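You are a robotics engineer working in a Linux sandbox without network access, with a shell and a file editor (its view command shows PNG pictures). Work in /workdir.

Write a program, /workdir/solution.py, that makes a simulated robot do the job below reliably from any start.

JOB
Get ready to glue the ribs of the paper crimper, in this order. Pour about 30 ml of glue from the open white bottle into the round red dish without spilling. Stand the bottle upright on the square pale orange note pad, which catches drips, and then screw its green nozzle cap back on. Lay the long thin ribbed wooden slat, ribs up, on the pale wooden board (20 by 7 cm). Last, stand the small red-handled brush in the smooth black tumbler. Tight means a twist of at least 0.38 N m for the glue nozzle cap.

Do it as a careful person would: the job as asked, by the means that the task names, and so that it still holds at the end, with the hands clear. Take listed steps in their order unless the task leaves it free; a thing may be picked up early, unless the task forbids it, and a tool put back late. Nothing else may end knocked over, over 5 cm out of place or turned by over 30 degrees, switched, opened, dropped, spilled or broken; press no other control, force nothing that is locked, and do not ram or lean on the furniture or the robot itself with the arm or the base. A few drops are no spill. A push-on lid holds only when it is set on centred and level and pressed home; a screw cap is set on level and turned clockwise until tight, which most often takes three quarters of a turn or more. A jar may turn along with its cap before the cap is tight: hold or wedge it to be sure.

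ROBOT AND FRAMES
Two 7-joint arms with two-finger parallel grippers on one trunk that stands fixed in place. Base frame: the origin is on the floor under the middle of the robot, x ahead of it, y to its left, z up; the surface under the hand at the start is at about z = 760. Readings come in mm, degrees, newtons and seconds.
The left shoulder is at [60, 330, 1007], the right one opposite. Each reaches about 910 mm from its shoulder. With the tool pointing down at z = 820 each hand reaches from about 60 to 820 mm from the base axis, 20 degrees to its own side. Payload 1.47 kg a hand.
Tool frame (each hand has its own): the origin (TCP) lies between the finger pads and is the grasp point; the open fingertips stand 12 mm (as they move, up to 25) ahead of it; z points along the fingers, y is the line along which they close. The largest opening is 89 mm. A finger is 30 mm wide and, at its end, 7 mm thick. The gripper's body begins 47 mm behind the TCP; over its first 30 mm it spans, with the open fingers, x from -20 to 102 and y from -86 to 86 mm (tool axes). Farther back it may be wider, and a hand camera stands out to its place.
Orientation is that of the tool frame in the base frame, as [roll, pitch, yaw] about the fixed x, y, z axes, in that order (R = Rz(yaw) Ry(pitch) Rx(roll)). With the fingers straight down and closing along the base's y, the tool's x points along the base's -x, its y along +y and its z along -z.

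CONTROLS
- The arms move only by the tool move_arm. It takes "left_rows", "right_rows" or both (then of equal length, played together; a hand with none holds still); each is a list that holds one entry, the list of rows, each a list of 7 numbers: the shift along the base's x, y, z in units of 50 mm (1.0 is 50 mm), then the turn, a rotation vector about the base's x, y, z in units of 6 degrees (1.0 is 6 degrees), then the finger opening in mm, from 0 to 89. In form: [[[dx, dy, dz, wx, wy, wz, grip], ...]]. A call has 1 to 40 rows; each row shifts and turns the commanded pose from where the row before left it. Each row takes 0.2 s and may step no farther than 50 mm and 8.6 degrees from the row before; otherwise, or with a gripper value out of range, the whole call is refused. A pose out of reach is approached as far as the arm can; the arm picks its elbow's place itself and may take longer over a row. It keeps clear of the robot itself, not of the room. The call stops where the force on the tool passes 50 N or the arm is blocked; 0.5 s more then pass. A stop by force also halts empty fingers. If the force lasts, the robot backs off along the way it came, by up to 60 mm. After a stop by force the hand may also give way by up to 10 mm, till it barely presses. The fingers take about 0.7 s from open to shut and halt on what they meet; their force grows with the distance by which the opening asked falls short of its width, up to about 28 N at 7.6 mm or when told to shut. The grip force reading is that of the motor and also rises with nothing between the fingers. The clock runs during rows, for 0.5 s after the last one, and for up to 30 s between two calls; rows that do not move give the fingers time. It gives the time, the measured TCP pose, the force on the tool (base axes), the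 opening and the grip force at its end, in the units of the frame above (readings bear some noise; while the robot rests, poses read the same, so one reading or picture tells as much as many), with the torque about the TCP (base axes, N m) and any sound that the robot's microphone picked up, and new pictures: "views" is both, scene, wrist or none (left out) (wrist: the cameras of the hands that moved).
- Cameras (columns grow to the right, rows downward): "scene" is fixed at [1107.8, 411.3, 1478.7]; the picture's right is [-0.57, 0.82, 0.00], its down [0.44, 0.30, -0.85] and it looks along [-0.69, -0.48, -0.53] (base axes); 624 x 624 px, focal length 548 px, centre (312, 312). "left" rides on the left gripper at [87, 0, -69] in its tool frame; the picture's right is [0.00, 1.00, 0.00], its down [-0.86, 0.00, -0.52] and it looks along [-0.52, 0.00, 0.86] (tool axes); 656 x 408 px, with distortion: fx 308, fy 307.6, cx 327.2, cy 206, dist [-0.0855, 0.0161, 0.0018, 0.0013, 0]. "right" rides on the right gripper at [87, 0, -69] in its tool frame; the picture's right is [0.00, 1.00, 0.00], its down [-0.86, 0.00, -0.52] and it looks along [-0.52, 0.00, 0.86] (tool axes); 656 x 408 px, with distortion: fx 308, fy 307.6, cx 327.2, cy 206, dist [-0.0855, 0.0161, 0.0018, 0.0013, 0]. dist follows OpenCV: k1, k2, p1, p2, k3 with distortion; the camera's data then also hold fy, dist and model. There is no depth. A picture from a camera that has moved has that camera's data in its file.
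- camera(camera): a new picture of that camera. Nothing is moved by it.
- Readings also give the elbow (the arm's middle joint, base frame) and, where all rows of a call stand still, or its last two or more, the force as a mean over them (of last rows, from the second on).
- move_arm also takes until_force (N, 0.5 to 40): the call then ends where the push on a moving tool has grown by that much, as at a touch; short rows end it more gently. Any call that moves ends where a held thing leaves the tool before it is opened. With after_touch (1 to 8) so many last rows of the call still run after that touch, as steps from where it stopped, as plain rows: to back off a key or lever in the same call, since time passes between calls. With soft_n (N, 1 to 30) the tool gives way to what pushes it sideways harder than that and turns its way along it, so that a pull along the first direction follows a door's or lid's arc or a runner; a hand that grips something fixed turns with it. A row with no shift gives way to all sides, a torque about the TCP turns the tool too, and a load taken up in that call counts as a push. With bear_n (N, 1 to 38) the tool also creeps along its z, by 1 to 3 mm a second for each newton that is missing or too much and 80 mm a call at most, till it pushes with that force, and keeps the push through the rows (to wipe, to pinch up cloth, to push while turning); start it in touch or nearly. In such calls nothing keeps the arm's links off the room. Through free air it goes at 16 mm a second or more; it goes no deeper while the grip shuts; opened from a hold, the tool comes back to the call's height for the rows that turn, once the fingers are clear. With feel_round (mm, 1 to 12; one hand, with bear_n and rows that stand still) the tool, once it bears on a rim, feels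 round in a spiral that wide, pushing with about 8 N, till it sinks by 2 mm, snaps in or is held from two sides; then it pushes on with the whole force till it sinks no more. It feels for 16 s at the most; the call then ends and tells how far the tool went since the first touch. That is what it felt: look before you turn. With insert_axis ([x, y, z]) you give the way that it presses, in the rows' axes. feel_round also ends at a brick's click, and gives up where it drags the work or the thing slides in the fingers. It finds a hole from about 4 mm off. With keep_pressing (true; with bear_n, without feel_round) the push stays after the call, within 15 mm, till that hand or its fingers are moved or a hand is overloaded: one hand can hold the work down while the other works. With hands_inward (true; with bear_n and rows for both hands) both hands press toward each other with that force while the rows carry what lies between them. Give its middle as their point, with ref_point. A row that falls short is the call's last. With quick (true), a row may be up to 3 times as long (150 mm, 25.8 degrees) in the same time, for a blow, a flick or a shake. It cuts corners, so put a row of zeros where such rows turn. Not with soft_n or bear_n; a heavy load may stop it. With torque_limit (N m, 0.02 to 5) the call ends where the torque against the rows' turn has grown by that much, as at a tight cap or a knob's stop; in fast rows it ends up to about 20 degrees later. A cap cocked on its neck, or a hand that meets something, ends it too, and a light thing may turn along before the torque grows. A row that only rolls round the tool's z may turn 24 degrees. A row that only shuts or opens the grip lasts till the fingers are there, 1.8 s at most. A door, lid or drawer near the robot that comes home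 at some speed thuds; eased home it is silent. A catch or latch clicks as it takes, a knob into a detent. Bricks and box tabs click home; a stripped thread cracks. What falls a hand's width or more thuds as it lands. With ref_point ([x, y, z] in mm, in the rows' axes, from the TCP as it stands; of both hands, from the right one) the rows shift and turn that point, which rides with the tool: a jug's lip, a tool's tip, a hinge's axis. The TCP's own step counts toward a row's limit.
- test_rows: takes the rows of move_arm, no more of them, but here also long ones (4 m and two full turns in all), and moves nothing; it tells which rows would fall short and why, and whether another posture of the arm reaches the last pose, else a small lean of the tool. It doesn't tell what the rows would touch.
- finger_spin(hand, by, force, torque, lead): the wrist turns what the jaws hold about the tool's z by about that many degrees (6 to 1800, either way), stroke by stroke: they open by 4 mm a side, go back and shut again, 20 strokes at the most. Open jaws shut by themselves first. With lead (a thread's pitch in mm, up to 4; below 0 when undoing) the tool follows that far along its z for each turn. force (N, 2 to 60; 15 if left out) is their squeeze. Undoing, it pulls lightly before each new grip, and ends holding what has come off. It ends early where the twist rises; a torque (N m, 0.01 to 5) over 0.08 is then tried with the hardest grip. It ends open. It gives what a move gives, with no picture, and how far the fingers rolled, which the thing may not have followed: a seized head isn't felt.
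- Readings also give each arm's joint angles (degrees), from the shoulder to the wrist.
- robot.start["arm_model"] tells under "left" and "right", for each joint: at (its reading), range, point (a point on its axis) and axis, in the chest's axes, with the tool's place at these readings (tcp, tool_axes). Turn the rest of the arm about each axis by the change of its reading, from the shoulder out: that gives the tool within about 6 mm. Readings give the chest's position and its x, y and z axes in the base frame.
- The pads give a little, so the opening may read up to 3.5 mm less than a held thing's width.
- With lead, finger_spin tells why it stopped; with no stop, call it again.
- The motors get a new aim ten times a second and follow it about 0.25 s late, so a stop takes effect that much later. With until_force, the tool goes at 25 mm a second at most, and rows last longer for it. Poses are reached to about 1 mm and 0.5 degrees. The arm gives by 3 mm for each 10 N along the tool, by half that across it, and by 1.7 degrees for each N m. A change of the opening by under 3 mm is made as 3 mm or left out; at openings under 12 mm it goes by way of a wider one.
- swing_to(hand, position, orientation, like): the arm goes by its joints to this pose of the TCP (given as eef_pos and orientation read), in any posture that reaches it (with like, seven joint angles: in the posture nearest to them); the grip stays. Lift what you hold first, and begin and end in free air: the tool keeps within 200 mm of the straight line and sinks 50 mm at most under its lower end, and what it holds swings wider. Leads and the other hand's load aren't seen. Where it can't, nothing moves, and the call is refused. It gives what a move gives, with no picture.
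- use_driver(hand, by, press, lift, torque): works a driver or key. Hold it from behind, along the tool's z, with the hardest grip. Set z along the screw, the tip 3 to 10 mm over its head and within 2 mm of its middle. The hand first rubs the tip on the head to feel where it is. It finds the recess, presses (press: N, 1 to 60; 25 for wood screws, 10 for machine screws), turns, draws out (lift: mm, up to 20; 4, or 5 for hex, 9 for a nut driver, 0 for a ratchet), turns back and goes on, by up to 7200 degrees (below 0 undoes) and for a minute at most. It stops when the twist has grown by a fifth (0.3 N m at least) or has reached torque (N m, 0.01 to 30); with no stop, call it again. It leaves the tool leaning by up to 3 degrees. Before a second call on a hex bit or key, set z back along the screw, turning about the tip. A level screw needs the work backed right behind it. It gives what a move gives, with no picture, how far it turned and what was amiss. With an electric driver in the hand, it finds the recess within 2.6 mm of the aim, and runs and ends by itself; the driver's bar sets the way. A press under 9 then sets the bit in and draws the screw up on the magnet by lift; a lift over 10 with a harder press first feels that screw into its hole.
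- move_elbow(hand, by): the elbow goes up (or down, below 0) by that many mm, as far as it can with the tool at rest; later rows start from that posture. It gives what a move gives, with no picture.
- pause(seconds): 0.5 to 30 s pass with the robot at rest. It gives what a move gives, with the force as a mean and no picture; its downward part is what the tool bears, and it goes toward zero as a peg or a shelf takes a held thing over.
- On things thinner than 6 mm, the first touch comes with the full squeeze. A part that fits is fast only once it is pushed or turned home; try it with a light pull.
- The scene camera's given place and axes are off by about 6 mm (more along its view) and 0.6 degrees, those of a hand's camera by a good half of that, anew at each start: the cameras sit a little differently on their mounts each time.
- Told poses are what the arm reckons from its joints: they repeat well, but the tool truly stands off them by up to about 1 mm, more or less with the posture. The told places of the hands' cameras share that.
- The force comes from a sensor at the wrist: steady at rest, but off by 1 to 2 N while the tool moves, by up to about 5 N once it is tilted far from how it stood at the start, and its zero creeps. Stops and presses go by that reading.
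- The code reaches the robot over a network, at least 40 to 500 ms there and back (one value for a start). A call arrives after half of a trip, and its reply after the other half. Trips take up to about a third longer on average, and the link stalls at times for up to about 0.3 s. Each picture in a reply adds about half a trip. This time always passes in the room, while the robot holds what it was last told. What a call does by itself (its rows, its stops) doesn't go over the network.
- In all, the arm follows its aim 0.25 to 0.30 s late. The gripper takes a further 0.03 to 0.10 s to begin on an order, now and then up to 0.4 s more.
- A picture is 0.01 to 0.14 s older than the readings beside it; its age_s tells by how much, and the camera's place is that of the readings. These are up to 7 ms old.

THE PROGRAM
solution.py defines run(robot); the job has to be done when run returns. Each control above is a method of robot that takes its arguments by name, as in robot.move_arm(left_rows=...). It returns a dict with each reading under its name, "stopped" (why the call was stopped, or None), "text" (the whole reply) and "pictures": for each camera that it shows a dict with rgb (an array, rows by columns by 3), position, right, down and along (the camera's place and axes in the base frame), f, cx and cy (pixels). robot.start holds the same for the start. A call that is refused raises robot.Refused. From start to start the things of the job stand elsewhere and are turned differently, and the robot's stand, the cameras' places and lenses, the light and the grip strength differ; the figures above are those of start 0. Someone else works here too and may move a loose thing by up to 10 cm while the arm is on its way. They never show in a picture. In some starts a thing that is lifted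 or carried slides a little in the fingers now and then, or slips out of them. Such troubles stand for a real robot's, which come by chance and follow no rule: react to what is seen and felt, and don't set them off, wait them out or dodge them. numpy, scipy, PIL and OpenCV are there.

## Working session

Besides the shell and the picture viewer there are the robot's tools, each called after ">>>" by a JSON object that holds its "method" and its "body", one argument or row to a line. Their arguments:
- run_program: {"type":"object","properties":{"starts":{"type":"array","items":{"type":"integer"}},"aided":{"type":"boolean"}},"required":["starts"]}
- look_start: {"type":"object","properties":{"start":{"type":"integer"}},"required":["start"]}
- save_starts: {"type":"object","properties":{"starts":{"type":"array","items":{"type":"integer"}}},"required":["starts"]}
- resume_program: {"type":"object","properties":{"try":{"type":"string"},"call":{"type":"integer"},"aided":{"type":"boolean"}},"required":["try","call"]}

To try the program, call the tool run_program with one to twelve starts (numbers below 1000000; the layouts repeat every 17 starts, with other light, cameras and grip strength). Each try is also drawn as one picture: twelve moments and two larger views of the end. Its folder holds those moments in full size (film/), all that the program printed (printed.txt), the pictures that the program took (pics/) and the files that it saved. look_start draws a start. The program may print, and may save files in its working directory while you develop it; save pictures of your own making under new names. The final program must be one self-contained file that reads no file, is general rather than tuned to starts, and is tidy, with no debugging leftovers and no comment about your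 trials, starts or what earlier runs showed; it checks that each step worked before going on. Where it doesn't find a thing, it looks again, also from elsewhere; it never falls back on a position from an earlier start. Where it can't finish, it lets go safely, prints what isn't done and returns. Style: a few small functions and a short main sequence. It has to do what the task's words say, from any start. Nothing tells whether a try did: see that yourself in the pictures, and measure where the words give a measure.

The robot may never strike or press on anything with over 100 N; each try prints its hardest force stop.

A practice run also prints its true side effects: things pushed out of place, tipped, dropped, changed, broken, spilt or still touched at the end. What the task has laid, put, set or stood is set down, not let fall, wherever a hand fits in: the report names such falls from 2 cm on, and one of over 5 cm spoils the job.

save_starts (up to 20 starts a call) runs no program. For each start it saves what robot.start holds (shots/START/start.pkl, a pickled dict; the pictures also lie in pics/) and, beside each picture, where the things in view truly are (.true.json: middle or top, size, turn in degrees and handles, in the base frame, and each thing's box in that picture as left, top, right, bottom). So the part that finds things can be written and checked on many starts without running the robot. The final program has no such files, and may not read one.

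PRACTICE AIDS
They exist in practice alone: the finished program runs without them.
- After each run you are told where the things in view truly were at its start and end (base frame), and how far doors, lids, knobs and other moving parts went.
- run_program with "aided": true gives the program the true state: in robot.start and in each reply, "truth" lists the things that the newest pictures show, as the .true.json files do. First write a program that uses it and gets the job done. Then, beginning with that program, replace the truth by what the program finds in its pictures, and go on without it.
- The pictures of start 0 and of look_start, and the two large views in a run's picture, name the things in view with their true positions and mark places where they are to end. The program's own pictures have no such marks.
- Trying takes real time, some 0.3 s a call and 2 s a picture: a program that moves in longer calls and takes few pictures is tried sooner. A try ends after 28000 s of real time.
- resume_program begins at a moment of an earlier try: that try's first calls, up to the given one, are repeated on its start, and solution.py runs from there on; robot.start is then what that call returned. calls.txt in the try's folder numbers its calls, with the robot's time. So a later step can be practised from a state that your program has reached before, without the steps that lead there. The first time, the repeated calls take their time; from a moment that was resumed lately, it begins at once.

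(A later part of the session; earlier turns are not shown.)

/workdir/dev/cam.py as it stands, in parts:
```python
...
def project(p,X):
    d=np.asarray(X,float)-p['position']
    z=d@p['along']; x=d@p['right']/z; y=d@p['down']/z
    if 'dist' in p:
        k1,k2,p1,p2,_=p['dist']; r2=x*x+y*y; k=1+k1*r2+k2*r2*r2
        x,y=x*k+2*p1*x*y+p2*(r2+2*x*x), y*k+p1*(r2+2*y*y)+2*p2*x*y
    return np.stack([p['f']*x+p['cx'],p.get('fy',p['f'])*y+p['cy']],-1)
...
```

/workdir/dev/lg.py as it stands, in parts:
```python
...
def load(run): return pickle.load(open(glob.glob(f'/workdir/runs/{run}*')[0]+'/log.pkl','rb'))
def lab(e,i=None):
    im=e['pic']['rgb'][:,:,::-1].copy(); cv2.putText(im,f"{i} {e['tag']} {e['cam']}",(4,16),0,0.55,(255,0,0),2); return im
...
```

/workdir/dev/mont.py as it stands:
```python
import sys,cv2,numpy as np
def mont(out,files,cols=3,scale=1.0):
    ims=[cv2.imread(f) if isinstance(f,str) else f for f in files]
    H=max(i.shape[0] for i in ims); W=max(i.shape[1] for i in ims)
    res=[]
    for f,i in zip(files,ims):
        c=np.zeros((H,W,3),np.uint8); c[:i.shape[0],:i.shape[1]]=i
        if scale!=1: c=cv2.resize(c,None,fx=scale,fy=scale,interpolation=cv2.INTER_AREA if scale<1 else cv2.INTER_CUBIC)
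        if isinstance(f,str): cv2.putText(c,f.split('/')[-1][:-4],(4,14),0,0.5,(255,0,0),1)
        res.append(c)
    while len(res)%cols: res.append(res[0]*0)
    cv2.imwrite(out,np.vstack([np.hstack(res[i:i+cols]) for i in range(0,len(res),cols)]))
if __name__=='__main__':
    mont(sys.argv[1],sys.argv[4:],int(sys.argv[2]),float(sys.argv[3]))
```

```bash
cd /workdir && cat src/x1.py src/x2.py dev/fake.py dev/lg.py dev/cam.py; ls runs shots | head -80
```

```text
def go_to(bot,hand,position,pitch,headings=(-20,-10,0,10,20)):
    def route(heading): return {'poses':[(np.array(position,float),attitude(heading,pitch))],'dislike':abs(heading)/30}
    bot.begin([hand],route,{'heading':list(headings)},count=200)
def park(bot,hand):
    go_to(bot,hand,[330,500*bot.arms[hand].sign,1100],90)
def survey(bot):
    for x,y in((290,260),(460,150),(640,170)):
        for hand in HANDS:
            go_to(bot,hand,[x,y*bot.arms[hand].sign,1030],60); snap(bot,hand,'survey')
    snap(bot,'scene','survey')
def cap_test(bot):
    t=bot.things; bottle=t['bottle']
    def hold(side,skew,pitch):
        heading=bottle.yaw+side+skew
        return {"poses":approach(bottle.foot+52*UP-10*level(heading),attitude(heading,pitch),90),"dislike":(skew/12)**2+abs(pitch-15)/3}
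    opts={"side":[0,180],"skew":np.arange(-20,21,5),"pitch":[12,15,18]}
    holder=bot.plans(HANDS,hold,opts,handled='bottle')[0].hand; capper=other_hand(holder)
    plan,poses=bot.begin([capper],*pinch_route(t['cap'].foot+26.5*UP),opening=60,handled='cap')
    snap(bot,capper,'cap hover'); bot.grip[capper]=60; bot.move(capper,poses[1]); snap(bot,capper,'cap pre')
    bot.move(capper,poses[2],step=25); snap(bot,capper,'cap at'); bot.jaws(capper,0); show('cap grip',bot,capper); snap(bot,capper,'cap grip')
    bot.move(capper,poses[0]); snap(bot,capper,'cap held'); print(TRUTH['cap']); t.pop('cap'); park(bot,capper)
    plan,poses=bot.begin([holder],hold,opts,handled='bottle'); print(plan)
    snap(bot,holder,'bottle hover'); bot.move(holder,poses[1]); snap(bot,holder,'bottle pre'); bot.move(holder,poses[2],step=25)
    snap(bot,holder,'bottle at'); bot.jaws(holder,0); show('hold',bot,holder); snap(bot,holder,'bottle grip'); print(TRUTH['bottle']); true_things(bot); t.pop('cap',None)
    top=t['bottle'].foot+(126+26.5)*UP
    hh=bottle.yaw+plan.choice['side']+plan.choice['skew']
    def screw(side):
        return {'poses':approach(top+10*UP,attitude(hh+side,90),80)+[(top+10*UP,attitude(hh+side+d,90)) for d in(45,-45)]}
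    plan,poses=bot.begin([capper],screw,{'side':[0,180]},opening=32,handled='bottle'); print(plan)
    snap(bot,capper,'neck high'); bot.move(capper,poses[2],step=20); show('over',bot,capper)
    snap(bot,capper,'neck near'); snap(bot,holder,'neck near'); snap(bot,'scene','neck near'); print(TRUTH['cap'],TRUTH['bottle'])
    bot.move(capper,poses[3]); show('start',bot,capper); snap(bot,holder,'neck start')
    bot.shift(capper,-30*UP,step=2,until_force=4); show('touch',bot,capper); show('touch',bot,holder); snap(bot,holder,'neck touch'); snap(bot,capper,'neck touch'); print(TRUTH['cap'],TRUTH['bottle'])
    for k in range(7):
        p,R=bot.pose(capper)
        bot.move(capper,(p,attitude(hh+plan.choice['side']-45,90)),turn=6,bear_n=5,torque_limit=0.5); show(f'stroke{k}',bot,capper)
        stop=bot.reading['stopped']; snap(bot,holder,'stroke'); print(TRUTH['cap'],TRUTH['bottle'])
        bot.jaws(capper,38)
        if stop: break
        bot.move(capper,(bot.pose(capper)[0],attitude(hh+plan.choice['side']+45,90))); show('back',bot,capper); bot.jaws(capper,0); show('regrip',bot,capper)
    bot.move(capper,(bot.pose(capper)[0],attitude(hh+plan.choice['side'],90)))
    bot.jaws(capper,50); bot.shift(capper,100*UP); snap(bot,holder,'capped'); snap(bot,capper,'capped'); park(bot,capper)
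    bot.jaws(holder,OPEN); p,R=bot.pose(holder); bot.move(holder,*approach(p,R,90)[1::-1]); snap(bot,holder,'capped far'); print(TRUTH['cap'],TRUTH['bottle']); park(bot,holder)
    true_things(bot); t.pop('cap',None)
def slat_test(bot):
    t=bot.things
    plan,poses=bot.begin(HANDS,*slat_route(t['slat'],t['board']),opening=45); h=plan.hand; print(plan)
    bot.grip[h]=OPEN; snap(bot,h,'slat hover'); bot.move(h,poses[1]); snap(bot,h,'slat pre'); bot.grip[h]=36
    bot.move(h,(poses[2][0]+8*UP,poses[2][1]),step=30); snap(bot,h,'slat near'); show('near',bot,h)
    bot.shift(h,-16*UP,step=2,until_force=3); show('touch',bot,h)
    bot.shift(h,1.5*UP); show('backed',bot,h); bot.jaws(h,0); show('grip',bot,h); snap(bot,h,'slat grip')
    low=bot.pose(h)[0][2]
    bot.move(h,poses[3],step=25); show('lift',bot,h); snap(bot,h,'slat held'); print(TRUTH['slat'])
    bot.move(h,poses[4],step=30); snap(bot,h,'slat over'); print(TRUTH['slat'])
    bot.move(h,(at_height(poses[5][0],low+18),poses[5][1]),step=25); bot.shift(h,-14*UP,step=2,until_force=2); show('down',bot,h); print(low)
    bot.jaws(h,40); bot.move(h,*poses[6:]); bot.jaws(h,OPEN); snap(bot,h,'slat laid'); print(TRUTH['slat'],TRUTH['board']); park(bot,h)
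def brush_test(bot):
    t=bot.things
    plan,poses=bot.begin(HANDS,*brush_route(t['brush'],t['tumbler']),opening=45,into='tumbler'); h=plan.hand; print(plan)
    snap(bot,h,'brush hover'); bot.move(h,poses[1]); snap(bot,h,'brush pre'); bot.grip[h]=36
    bot.move(h,(poses[2][0]+10*UP,poses[2][1]),step=30); snap(bot,h,'brush near')
    bot.shift(h,-16*UP,step=2,until_force=3); show('touch',bot,h)
    bot.shift(h,2.5*UP); bot.jaws(h,0); show('grip',bot,h); snap(bot,h,'brush grip')
    bot.move(h,poses[3]); snap(bot,h,'brush held'); print(TRUTH['brush'])
    bot.move(h,poses[4]); snap(bot,h,'brush over'); snap(bot,'scene','brush over'); print(TRUTH['brush'])
    bot.move(h,(poses[5][0]+20*UP,poses[5][1]),step=25); snap(bot,h,'brush in'); bot.shift(h,-28*UP,step=2,until_force=2); show('down',bot,h); snap(bot,'scene','brush in'); print(TRUTH['brush'])
    bot.jaws(h,50); bot.move(h,*poses[6:]); bot.jaws(h,OPEN); snap(bot,h,'brush stood'); print(TRUTH['brush'],TRUTH['tumbler']); park(bot,h)
def run(robot):
    bot=Bot(robot); note(robot.start); true_things(bot)
    survey(bot); true_things(bot)
    for h in HANDS: park(bot,h)
    for f in(cap_test,slat_test,brush_test):
        try: f(bot)
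        except Exception:
            traceback.print_exc(); print(traceback.format_exc())
            for h in HANDS:
                try: bot.jaws(h,60); bot.shift(h,UP*(HOVER-bot.pose(h)[0][2]).clip(0)); bot.jaws(h,OPEN); park(bot,h)
                except Exception: print(traceback.format_exc())
    dump()

def go_to(bot,hand,position,pitch,headings=(-20,-10,0,10,20)):
    def route(heading): return {'poses':[(np.array(position,float),attitude(heading,pitch))],'dislike':abs(heading)/30}
    bot.begin([hand],route,{'heading':list(headings)},count=200)
def park(bot,hand):
    go_to(bot,hand,[330,500*bot.arms[hand].sign,1100],90)
def survey(bot):
    for x,y in((640,170),(480,150),(330,250)):
        for hand in HANDS:
            go_to(bot,hand,[x,y*bot.arms[hand].sign,1030],60); snap(bot,hand,'survey')
    snap(bot,'scene','survey')
def run(robot):
    bot=Bot(robot); note(robot.start); true_things(bot)
    for c in('left','right'):
        LOG.append(dict(tag='start',cam=c,pic=robot.start['pictures'][c],truth={k:dict(v) for k,v in TRUTH.items()},reading={k:v for k,v in bot.reading.items() if k not in('pictures','truth','text','arm_model')}))
    survey(bot); dump()
import sys,pickle,json,time
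sys.path.insert(0,'/workdir/dev')
import numpy as np
NAMES={'white glue bottle':'bottle','glue nozzle cap':'cap','glue dish':'dish','sticky notes':'pad','three-rib crimper slat':'slat','scrap board':'board','glue brush':'brush','black tumbler':'tumbler'}
def truth(s):
    T={}
    for c in('scene','left','right'):
        for x in json.load(open(f'/workdir/shots/{s}/pics/000_{c}.true.json'))['things']: T[x['name']]=x
    return T
class Robot:
    class Refused(Exception): pass
    def __init__(s,n): s.start=pickle.load(open(f'/workdir/shots/{n}/start.pkl','rb'))
def source(*parts):
    return ''.join(open(f'/workdir/src/{p}.py').read() for p in parts)
import pickle,sys,cv2,glob,numpy as np
sys.path.insert(0,'/workdir/dev')
from mont import mont
def load(run): return pickle.load(open(glob.glob(f'/workdir/runs/{run}*')[0]+'/log.pkl','rb'))
def lab(e,i=None):
    im=e['pic']['rgb'][:,:,::-1].copy(); cv2.putText(im,f"{i} {e['tag']} {e['cam']}",(4,16),0,0.55,(255,0,0),2); return im
if __name__=='__main__':
    L=load(sys.argv[1]); pat=sys.argv[2].split(',')
    sel=[(i,e) for i,e in enumerate(L) if any(p in e['tag'] for p in pat) and e['cam']!='scene']
    mont('/workdir/my/m.png',[lab(e,i) for i,e in sel],int(sys.argv[3]),float(sys.argv[4]))
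    if len(sys.argv)>5:
        for i,e in sel: print(i,e['tag'],e['reading']['time'],e['reading'][e['cam']+'_eef_pos'],e['truth'].get(sys.argv[5]))
import json,cv2,numpy as np
def load(path):
    p=json.load(open(path+'.json'))
    for k in('position','right','down','along','dist'):
        if k in p: p[k]=np.array(p[k],float)
    p['rgb']=cv2.imread(path+'.png')[:,:,::-1].copy()
    return p
def project(p,X):
    d=np.asarray(X,float)-p['position']
    z=d@p['along']; x=d@p['right']/z; y=d@p['down']/z
    if 'dist' in p:
        k1,k2,p1,p2,_=p['dist']; r2=x*x+y*y; k=1+k1*r2+k2*r2*r2
        x,y=x*k+2*p1*x*y+p2*(r2+2*x*x), y*k+p1*(r2+2*y*y)+2*p2*x*y
    return np.stack([p['f']*x+p['cx'],p.get('fy',p['f'])*y+p['cy']],-1)
def plane(p,o,u,v,su,sv,res,grid=10):
    a=np.arange(su[0],su[1],res); b=np.arange(sv[0],sv[1],res)
    X=np.asarray(o,float)+a[None,:,None]*np.asarray(u,float)+b[:,None,None]*np.asarray(v,float)
    uv=project(p,X).astype(np.float32)
    im=cv2.remap(p['rgb'],uv[...,0],uv[...,1],cv2.INTER_CUBIC)[:,:,::-1].copy()
    if grid:
        ov=im.copy()
        for t in np.arange(np.ceil(su[0]/grid)*grid,su[1],grid):
            i=int(round((t-su[0])/res)); cv2.line(ov,(i,0),(i,len(b)),(255,0,0),1); cv2.putText(im,str(int(t)),(i+1,10),0,0.35,(0,0,255),1)
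        for t in np.arange(np.ceil(sv[0]/grid)*grid,sv[1],grid):
            i=int(round((t-sv[0])/res)); cv2.line(ov,(0,i),(len(a),i),(255,0,0),1); cv2.putText(im,str(int(-t)),(0,i-1),0,0.35,(0,0,255),1)
        im=cv2.addWeighted(im,0.75,ov,0.25,0)
    return im
runs:
002_start0
003_start8
004_start12
005_start12
006_start22
006_start23
007_start34
007_start35
007_start36
007_start37
007_start38
007_start41
007_start42
007_start43
007_start44
007_start45
007_start46
007_start47

shots:
0
1
10
11
12
13
14
15
16
2
3
4
5
6
7
8
9
```

```bash
cd /workdir && python - <<'E'
import sys; sys.path.insert(0,'dev')
from lg import *
L=load('007_start34')
mont('/workdir/my/m.png',[lab(e,i) for i,e in enumerate(L) if e['cam']!='scene'][2:],2,1.0)
print(L[2]['truth'].keys())
for k,v in L[7]['truth'].items(): print(k,v)
E
cat dev/mont.py
```

```text
dict_keys(['bottle', 'dish', 'pad', 'slat', 'board', 'brush', 'tumbler', 'cap', 'stapler arm', 'stapler', 'eraser', 'binder clip handle', 'binder clip', 'safety glasses'])
bottle {'name': 'white glue bottle', 'centre': [504.0, 28.0, 823.0], 'size': [58.0, 40.0, 126.0], 'yaw': -41.0, 'tilt': 0, 'foot_top_z': [760.0, 886.0]}
dish {'name': 'glue dish', 'centre': [281.0, 25.0, 783.0], 'size': [90.0, 88.0, 46.0], 'yaw': 44.0, 'tilt': 0, 'foot_top_z': [760.0, 806.0]}
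pad {'name': 'sticky notes', 'centre': [420.0, 133.0, 765.0], 'size': [76.0, 76.0, 10.0], 'yaw': 2.0, 'tilt': 0, 'foot_top_z': [760.0, 770.0]}
slat {'name': 'three-rib crimper slat', 'centre': [708.0, -301.0, 762.0], 'size': [292.0, 20.0, 5.0], 'yaw': 87.0, 'tilt': 0, 'foot_top_z': [760.0, 765.0]}
board {'name': 'scrap board', 'centre': [561.0, -150.0, 766.0], 'size': [200.0, 60.0, 12.0], 'yaw': 101.0, 'tilt': 0, 'foot_top_z': [760.0, 772.0]}
brush {'name': 'glue brush', 'centre': [276.0, -163.0, 765.0], 'size': [165.0, 16.0, 10.0], 'yaw': -72.0, 'tilt': 0, 'foot_top_z': [760.0, 770.0]}
tumbler {'name': 'black tumbler', 'centre': [413.0, 241.0, 823.0], 'size': [74.0, 72.0, 125.0], 'yaw': 23.0, 'tilt': 0, 'foot_top_z': [760.0, 885.0]}
cap {'name': 'glue nozzle cap', 'centre': [410.0, -50.0, 783.0], 'size': [30.0, 30.0, 46.0], 'yaw': 90.0, 'tilt': 0, 'foot_top_z': [760.0, 806.0]}
stapler arm {'name': 'stapler arm', 'centre': [535.0, 272.0, 801.0], 'handles': [[540.0, 231.0, 816.0]], 'moves': 'turns', 'axis': [0.99, 0.14, 0.0], 'pivot': [527.0, 329.0, 784.0], 'now': -0.0, 'shut_open': [0.0, 9.0]}
stapler {'name': 'stapler', 'centre': [535.0, 270.0, 776.0], 'size': [150.0, 38.0, 32.0], 'yaw': 98.0, 'tilt': 0, 'foot_top_z': [760.0, 792.0]}
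eraser {'name': 'eraser', 'centre': [640.0, 220.0, 766.0], 'size': [62.0, 22.0, 12.0], 'yaw': 120.0, 'tilt': 0, 'foot_top_z': [760.0, 772.0]}
binder clip handle {'name': 'binder clip handle', 'centre': [611.0, 361.0, 779.0], 'moves': 'turns', 'axis': [-0.34, 0.94, 0.0], 'pivot': [609.0, 360.0, 776.0], 'now': -0.0, 'shut_open': [0.0, 42.0]}
binder clip {'name': 'binder clip', 'centre': [614.0, 362.0, 767.0], 'size': [32.0, 50.0, 16.0], 'yaw': 110.0, 'tilt': 0, 'foot_top_z': [759.0, 776.0]}
safety glasses {'name': 'safety glasses', 'centre': [865.0, 387.0, 783.0], 'size': [96.0, 161.0, 46.0], 'yaw': 90.0, 'tilt': 0, 'foot_top_z': [760.0, 806.0]}
glue stick cap {'name': 'glue stick cap', 'centre': [430.0, 480.0, 842.0], 'size': [26.0, 25.0, 24.0], 'yaw': 90.0, 'tilt': 0, 'foot_top_z': [830.0, 854.0]}
glue stick {'name': 'glue stick', 'centre': [430.0, 480.0, 804.0], 'size': [25.0, 25.0, 89.0], 'yaw': 90.0, 'tilt': 0, 'foot_top_z': [760.0, 849.0]}
bone folder {'name': 'bone folder', 'centre': [340.0, 530.0, 763.0], 'size': [150.0, 22.0, 7.0], 'yaw': 90.0, 'tilt': 4, 'foot_top_z': [759.0, 768.0]}
import sys,cv2,numpy as np
def mont(out,files,cols=3,scale=1.0):
    ims=[cv2.imread(f) if isinstance(f,str) else f for f in files]
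    H=max(i.shape[0] for i in ims); W=max(i.shape[1] for i in ims)
    res=[]
    for f,i in zip(files,ims):
        c=np.zeros((H,W,3),np.uint8); c[:i.shape[0],:i.shape[1]]=i
        if scale!=1: c=cv2.resize(c,None,fx=scale,fy=scale,interpolation=cv2.INTER_AREA if scale<1 else cv2.INTER_CUBIC)
        if isinstance(f,str): cv2.putText(c,f.split('/')[-1][:-4],(4,14),0,0.5,(255,0,0),1)
        res.append(c)
    while len(res)%cols: res.append(res[0]*0)
    cv2.imwrite(out,np.vstack([np.hstack(res[i:i+cols]) for i in range(0,len(res),cols)]))
if __name__=='__main__':
    mont(sys.argv[1],sys.argv[4:],int(sys.argv[2]),float(sys.argv[3]))
```

View /workdir/my/m.png

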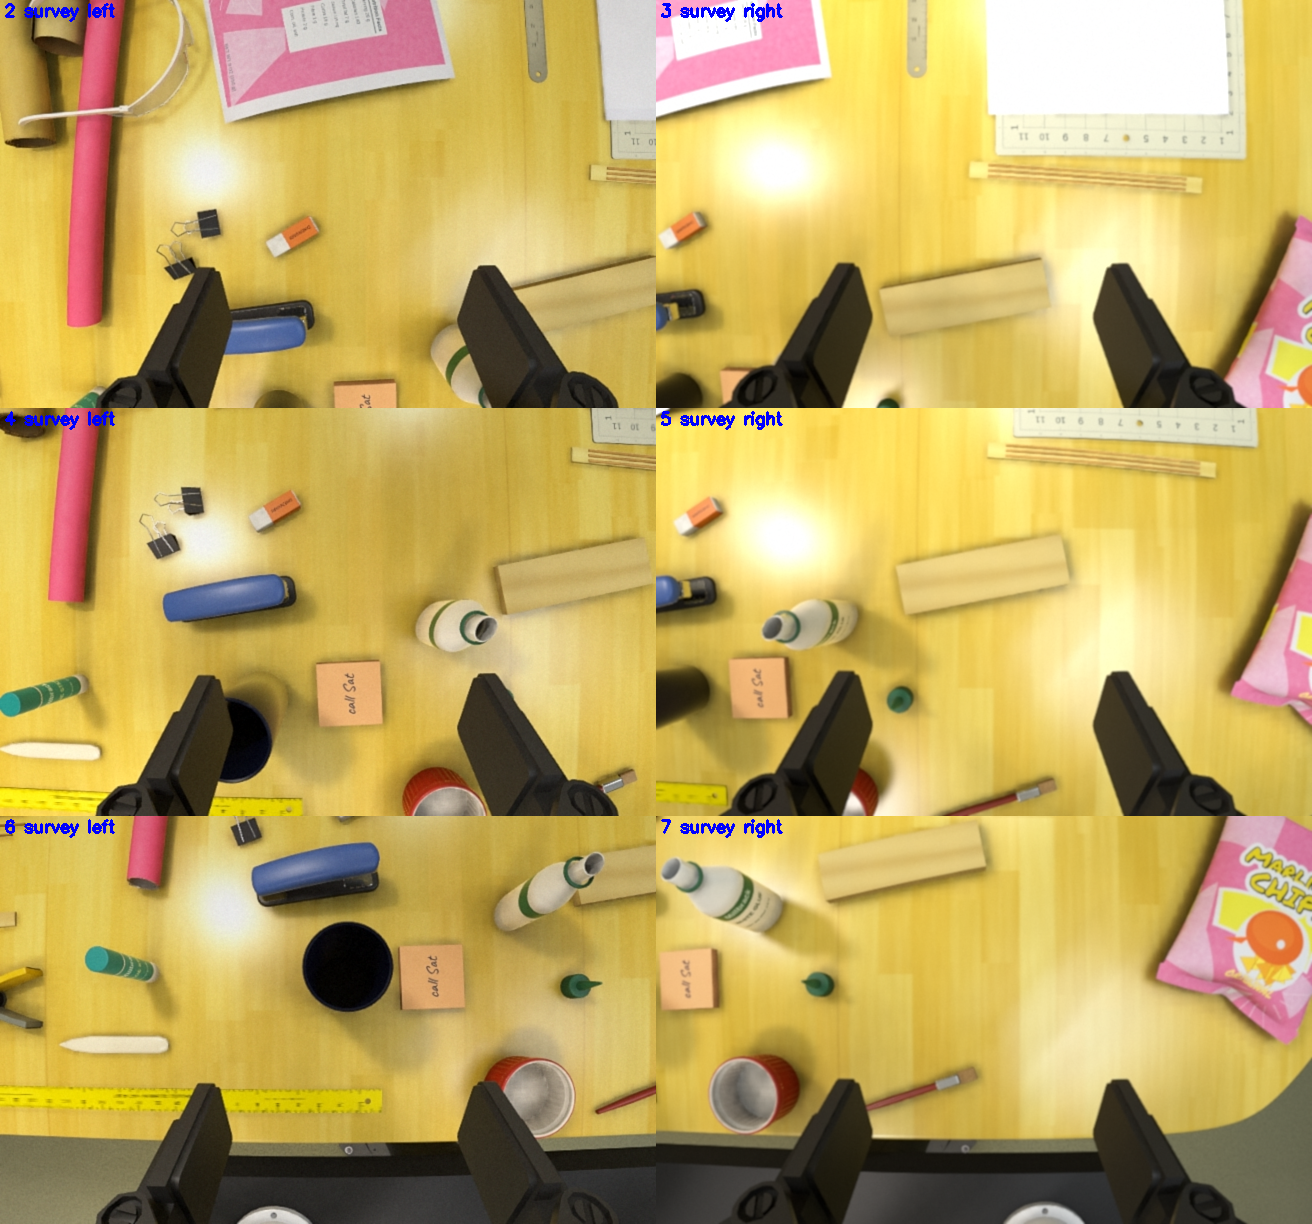

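View /workdir/start0/pics/000_scene.png

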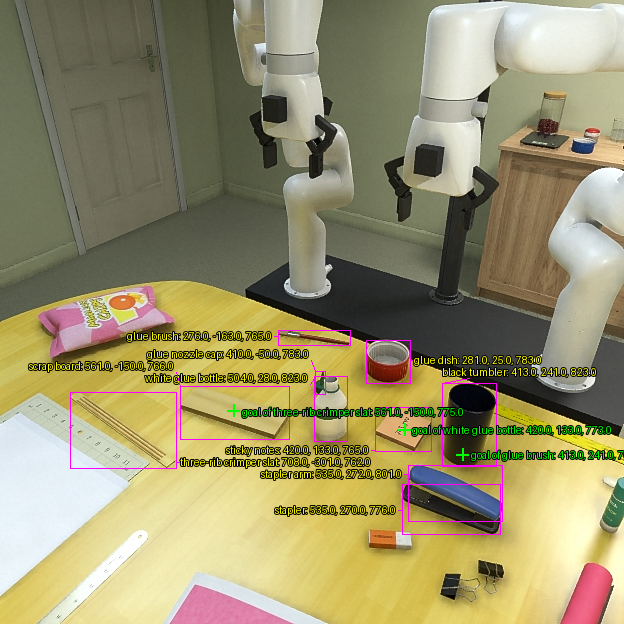

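```bash
cd /workdir && cat > dev/s1.py <<'E'
import sys; sys.path.insert(0,'dev')
from lg import *; from cam import project
import glob
runs=[r.split('/')[-1] for r in sorted(glob.glob('runs/007*'))]
P={'table':None,'cap':('cap',(0,0,14)),'pad':('pad',(25,25,10)),'pad2':('pad',(-28,-28,10)),'board':('board',(0,0,12)),'board2':('board',(80,15,12)),'tumbler':('tumbler',(0,0,125)),'dishin':('dish',(0,0,46)),
 'handle':('brush',(10,0,7)),'ferrule':('brush',(52,0,8)),'bristle':('brush',(74,0,6)),'slatmid':('slat',(0,0,4)),'slatend':('slat',(136,0,2)),'stick':('glue stick',(0,0,60)),'stapler':('stapler',(0,0,50)),'eraser':('eraser',(0,0,12)),
 'bottlebody':('bottle',(0,0,10)),'label':('bottle',(0,0,35)),'dishwall':('dish',None)}
S={k:[] for k in P}
for r in runs:
    L=load(r); T=L[-1]['truth']
    for e in L[2:8]:
        p={k:(np.array(v) if isinstance(v,list) else v) for k,v in e['pic'].items()}
        l=np.log(cv2.GaussianBlur(p['rgb'],(0,0),0.7)+12.); f=np.stack([l.mean(-1),l[...,0]-l[...,1],l[...,2]-l[...,1]],-1)
        S['table'].append(np.median(f[:260].reshape(-1,3),0))
        for k,v in P.items():
            if v is None or v[0] not in T: continue
            t=T[v[0]]; a=np.radians(t['yaw']); c=np.array([*t['centre'][:2],760])
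            if v[1] is None:
                d=p['position']-c; d[2]=0
                if np.linalg.norm(d)<150: continue
                X=c+d/np.linalg.norm(d)*44+[0,0,25]
            else:
                x,y,z=v[1]; X=c+[x*np.cos(a)-y*np.sin(a),x*np.sin(a)+y*np.cos(a),z]
            u,w=project(p,X)
            if (X-p['position'])@p['along']>50 and 5<u<650 and 5<w<255: S[k].append(f[int(w+.5),int(u+.5)])
np.set_printoptions(precision=2,suppress=True)
for k,v in S.items():
    v=np.array(v)
    if len(v): print(f'{k:11s}',len(v),*[n+str(np.percentile(v[:,i],[3,20,50,80,97])) for i,n in enumerate(('lum','red','blue'))])
L=load(runs[0]); print([ (np.array(S['table'][i]).round(2)) for i in range(18)])
E
python dev/s1.py; python dev/lg.py 006_start22 "cap pre,cap at,cap grip,bottle pre,bottle grip,neck near,slat near,slat grip,slat over,brush grip,brush over,neck touch" 3 0.75
```

```text
table       72 lum[5.01 5.09 5.13 5.2  5.27] red[0.07 0.09 0.12 0.14 0.2 ] blue[-0.74 -0.69 -0.65 -0.59 -0.52]
cap         34 lum[3.87 4.02 4.23 4.39 4.54] red[-0.56 -0.5  -0.46 -0.39 -0.32] blue[-0.55 -0.53 -0.41 -0.28 -0.24]
pad         18 lum[5.09 5.19 5.25 5.31 5.33] red[0.19 0.22 0.23 0.25 0.28] blue[-0.4  -0.37 -0.36 -0.35 -0.31]
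pad2        17 lum[5.08 5.19 5.22 5.27 5.29] red[0.19 0.22 0.24 0.27 0.29] blue[-0.44 -0.4  -0.36 -0.34 -0.31]
board       34 lum[5.01 5.07 5.14 5.17 5.22] red[0.07 0.1  0.13 0.14 0.2 ] blue[-0.55 -0.5  -0.48 -0.44 -0.42]
board2      37 lum[5.01 5.12 5.19 5.24 5.3 ] red[0.05 0.08 0.1  0.12 0.17] blue[-0.5  -0.45 -0.42 -0.39 -0.37]
tumbler     22 lum[2.59 2.6  2.71 2.91 3.12] red[-0.07 -0.06  0.03  0.07  0.12] blue[-0.06  0.    0.18  0.32  0.4 ]
dishin      16 lum[4.66 4.95 5.22 5.26 5.35] red[-0.    0.01  0.04  0.05  0.15] blue[-0.16 -0.11 -0.06 -0.04 -0.03]
handle      15 lum[4.26 4.5  4.53 4.73 5.05] red[0.12 0.27 0.48 0.68 0.71] blue[-0.64 -0.54 -0.31 -0.12 -0.08]
ferrule     14 lum[4.79 4.92 5.22 5.55 5.58] red[-0.06 -0.01  0.01  0.05  0.15] blue[-0.34 -0.14 -0.07 -0.02  0.01]
bristle     15 lum[4.77 4.82 4.91 4.97 5.05] red[0.12 0.14 0.2  0.25 0.3 ] blue[-0.47 -0.44 -0.4  -0.38 -0.35]
slatmid     39 lum[4.82 4.92 5.06 5.15 5.26] red[0.11 0.13 0.17 0.22 0.25] blue[-0.66 -0.6  -0.54 -0.48 -0.45]
slatend     36 lum[4.9  5.19 5.24 5.31 5.42] red[0.01 0.04 0.07 0.09 0.12] blue[-0.52 -0.48 -0.45 -0.43 -0.41]
stick       17 lum[4.33 4.45 4.61 4.8  4.88] red[-0.63 -0.59 -0.52 -0.27 -0.14] blue[-0.39 -0.29 -0.27 -0.23 -0.19]
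stapler     21 lum[4.74 4.79 4.96 5.14 5.21] red[-0.22 -0.19 -0.13 -0.11 -0.04] blue[0.18 0.23 0.28 0.33 0.39]
eraser      48 lum[3.52 4.75 4.87 4.99 5.11] red[0.27 0.45 0.49 0.55 0.65] blue[-0.73 -0.63 -0.53 -0.41  0.15]
bottlebody  43 lum[4.35 4.93 5.14 5.24 5.32] red[-0.12  0.03  0.07  0.11  0.17] blue[-0.66 -0.41 -0.3  -0.23 -0.12]
label       36 lum[4.12 4.28 4.99 5.25 5.37] red[-0.38 -0.22  0.02  0.06  0.11] blue[-0.69 -0.6  -0.27 -0.14 -0.1 ]
dishwall    10 lum[3.72 3.78 3.88 4.24 4.44] red[0.59 0.7  1.1  1.16 1.22] blue[-0.85 -0.78 -0.69 -0.66 -0.64]
[array([ 5.12,  0.13, -0.61]), array([ 5.33,  0.09, -0.52]), array([ 5.06,  0.14, -0.7 ]), array([ 5.23,  0.12, -0.67]), array([ 5.04,  0.14, -0.67]), array([ 5.15,  0.13, -0.65]), array([ 5.18,  0.13, -0.57]), array([ 5.24,  0.12, -0.55]), array([ 4.98,  0.14, -0.73]), array([ 5.07,  0.13, -0.71]), array([ 5.06,  0.14, -0.72]), array([ 5.12,  0.13, -0.67]), array([ 5.13,  0.09, -0.59]), array([ 5.18,  0.11, -0.59]), array([ 5.1 ,  0.09, -0.65]), array([ 5.1 ,  0.12, -0.65]), array([ 5.09,  0.09, -0.65]), array([ 5.16,  0.12, -0.63])]
```

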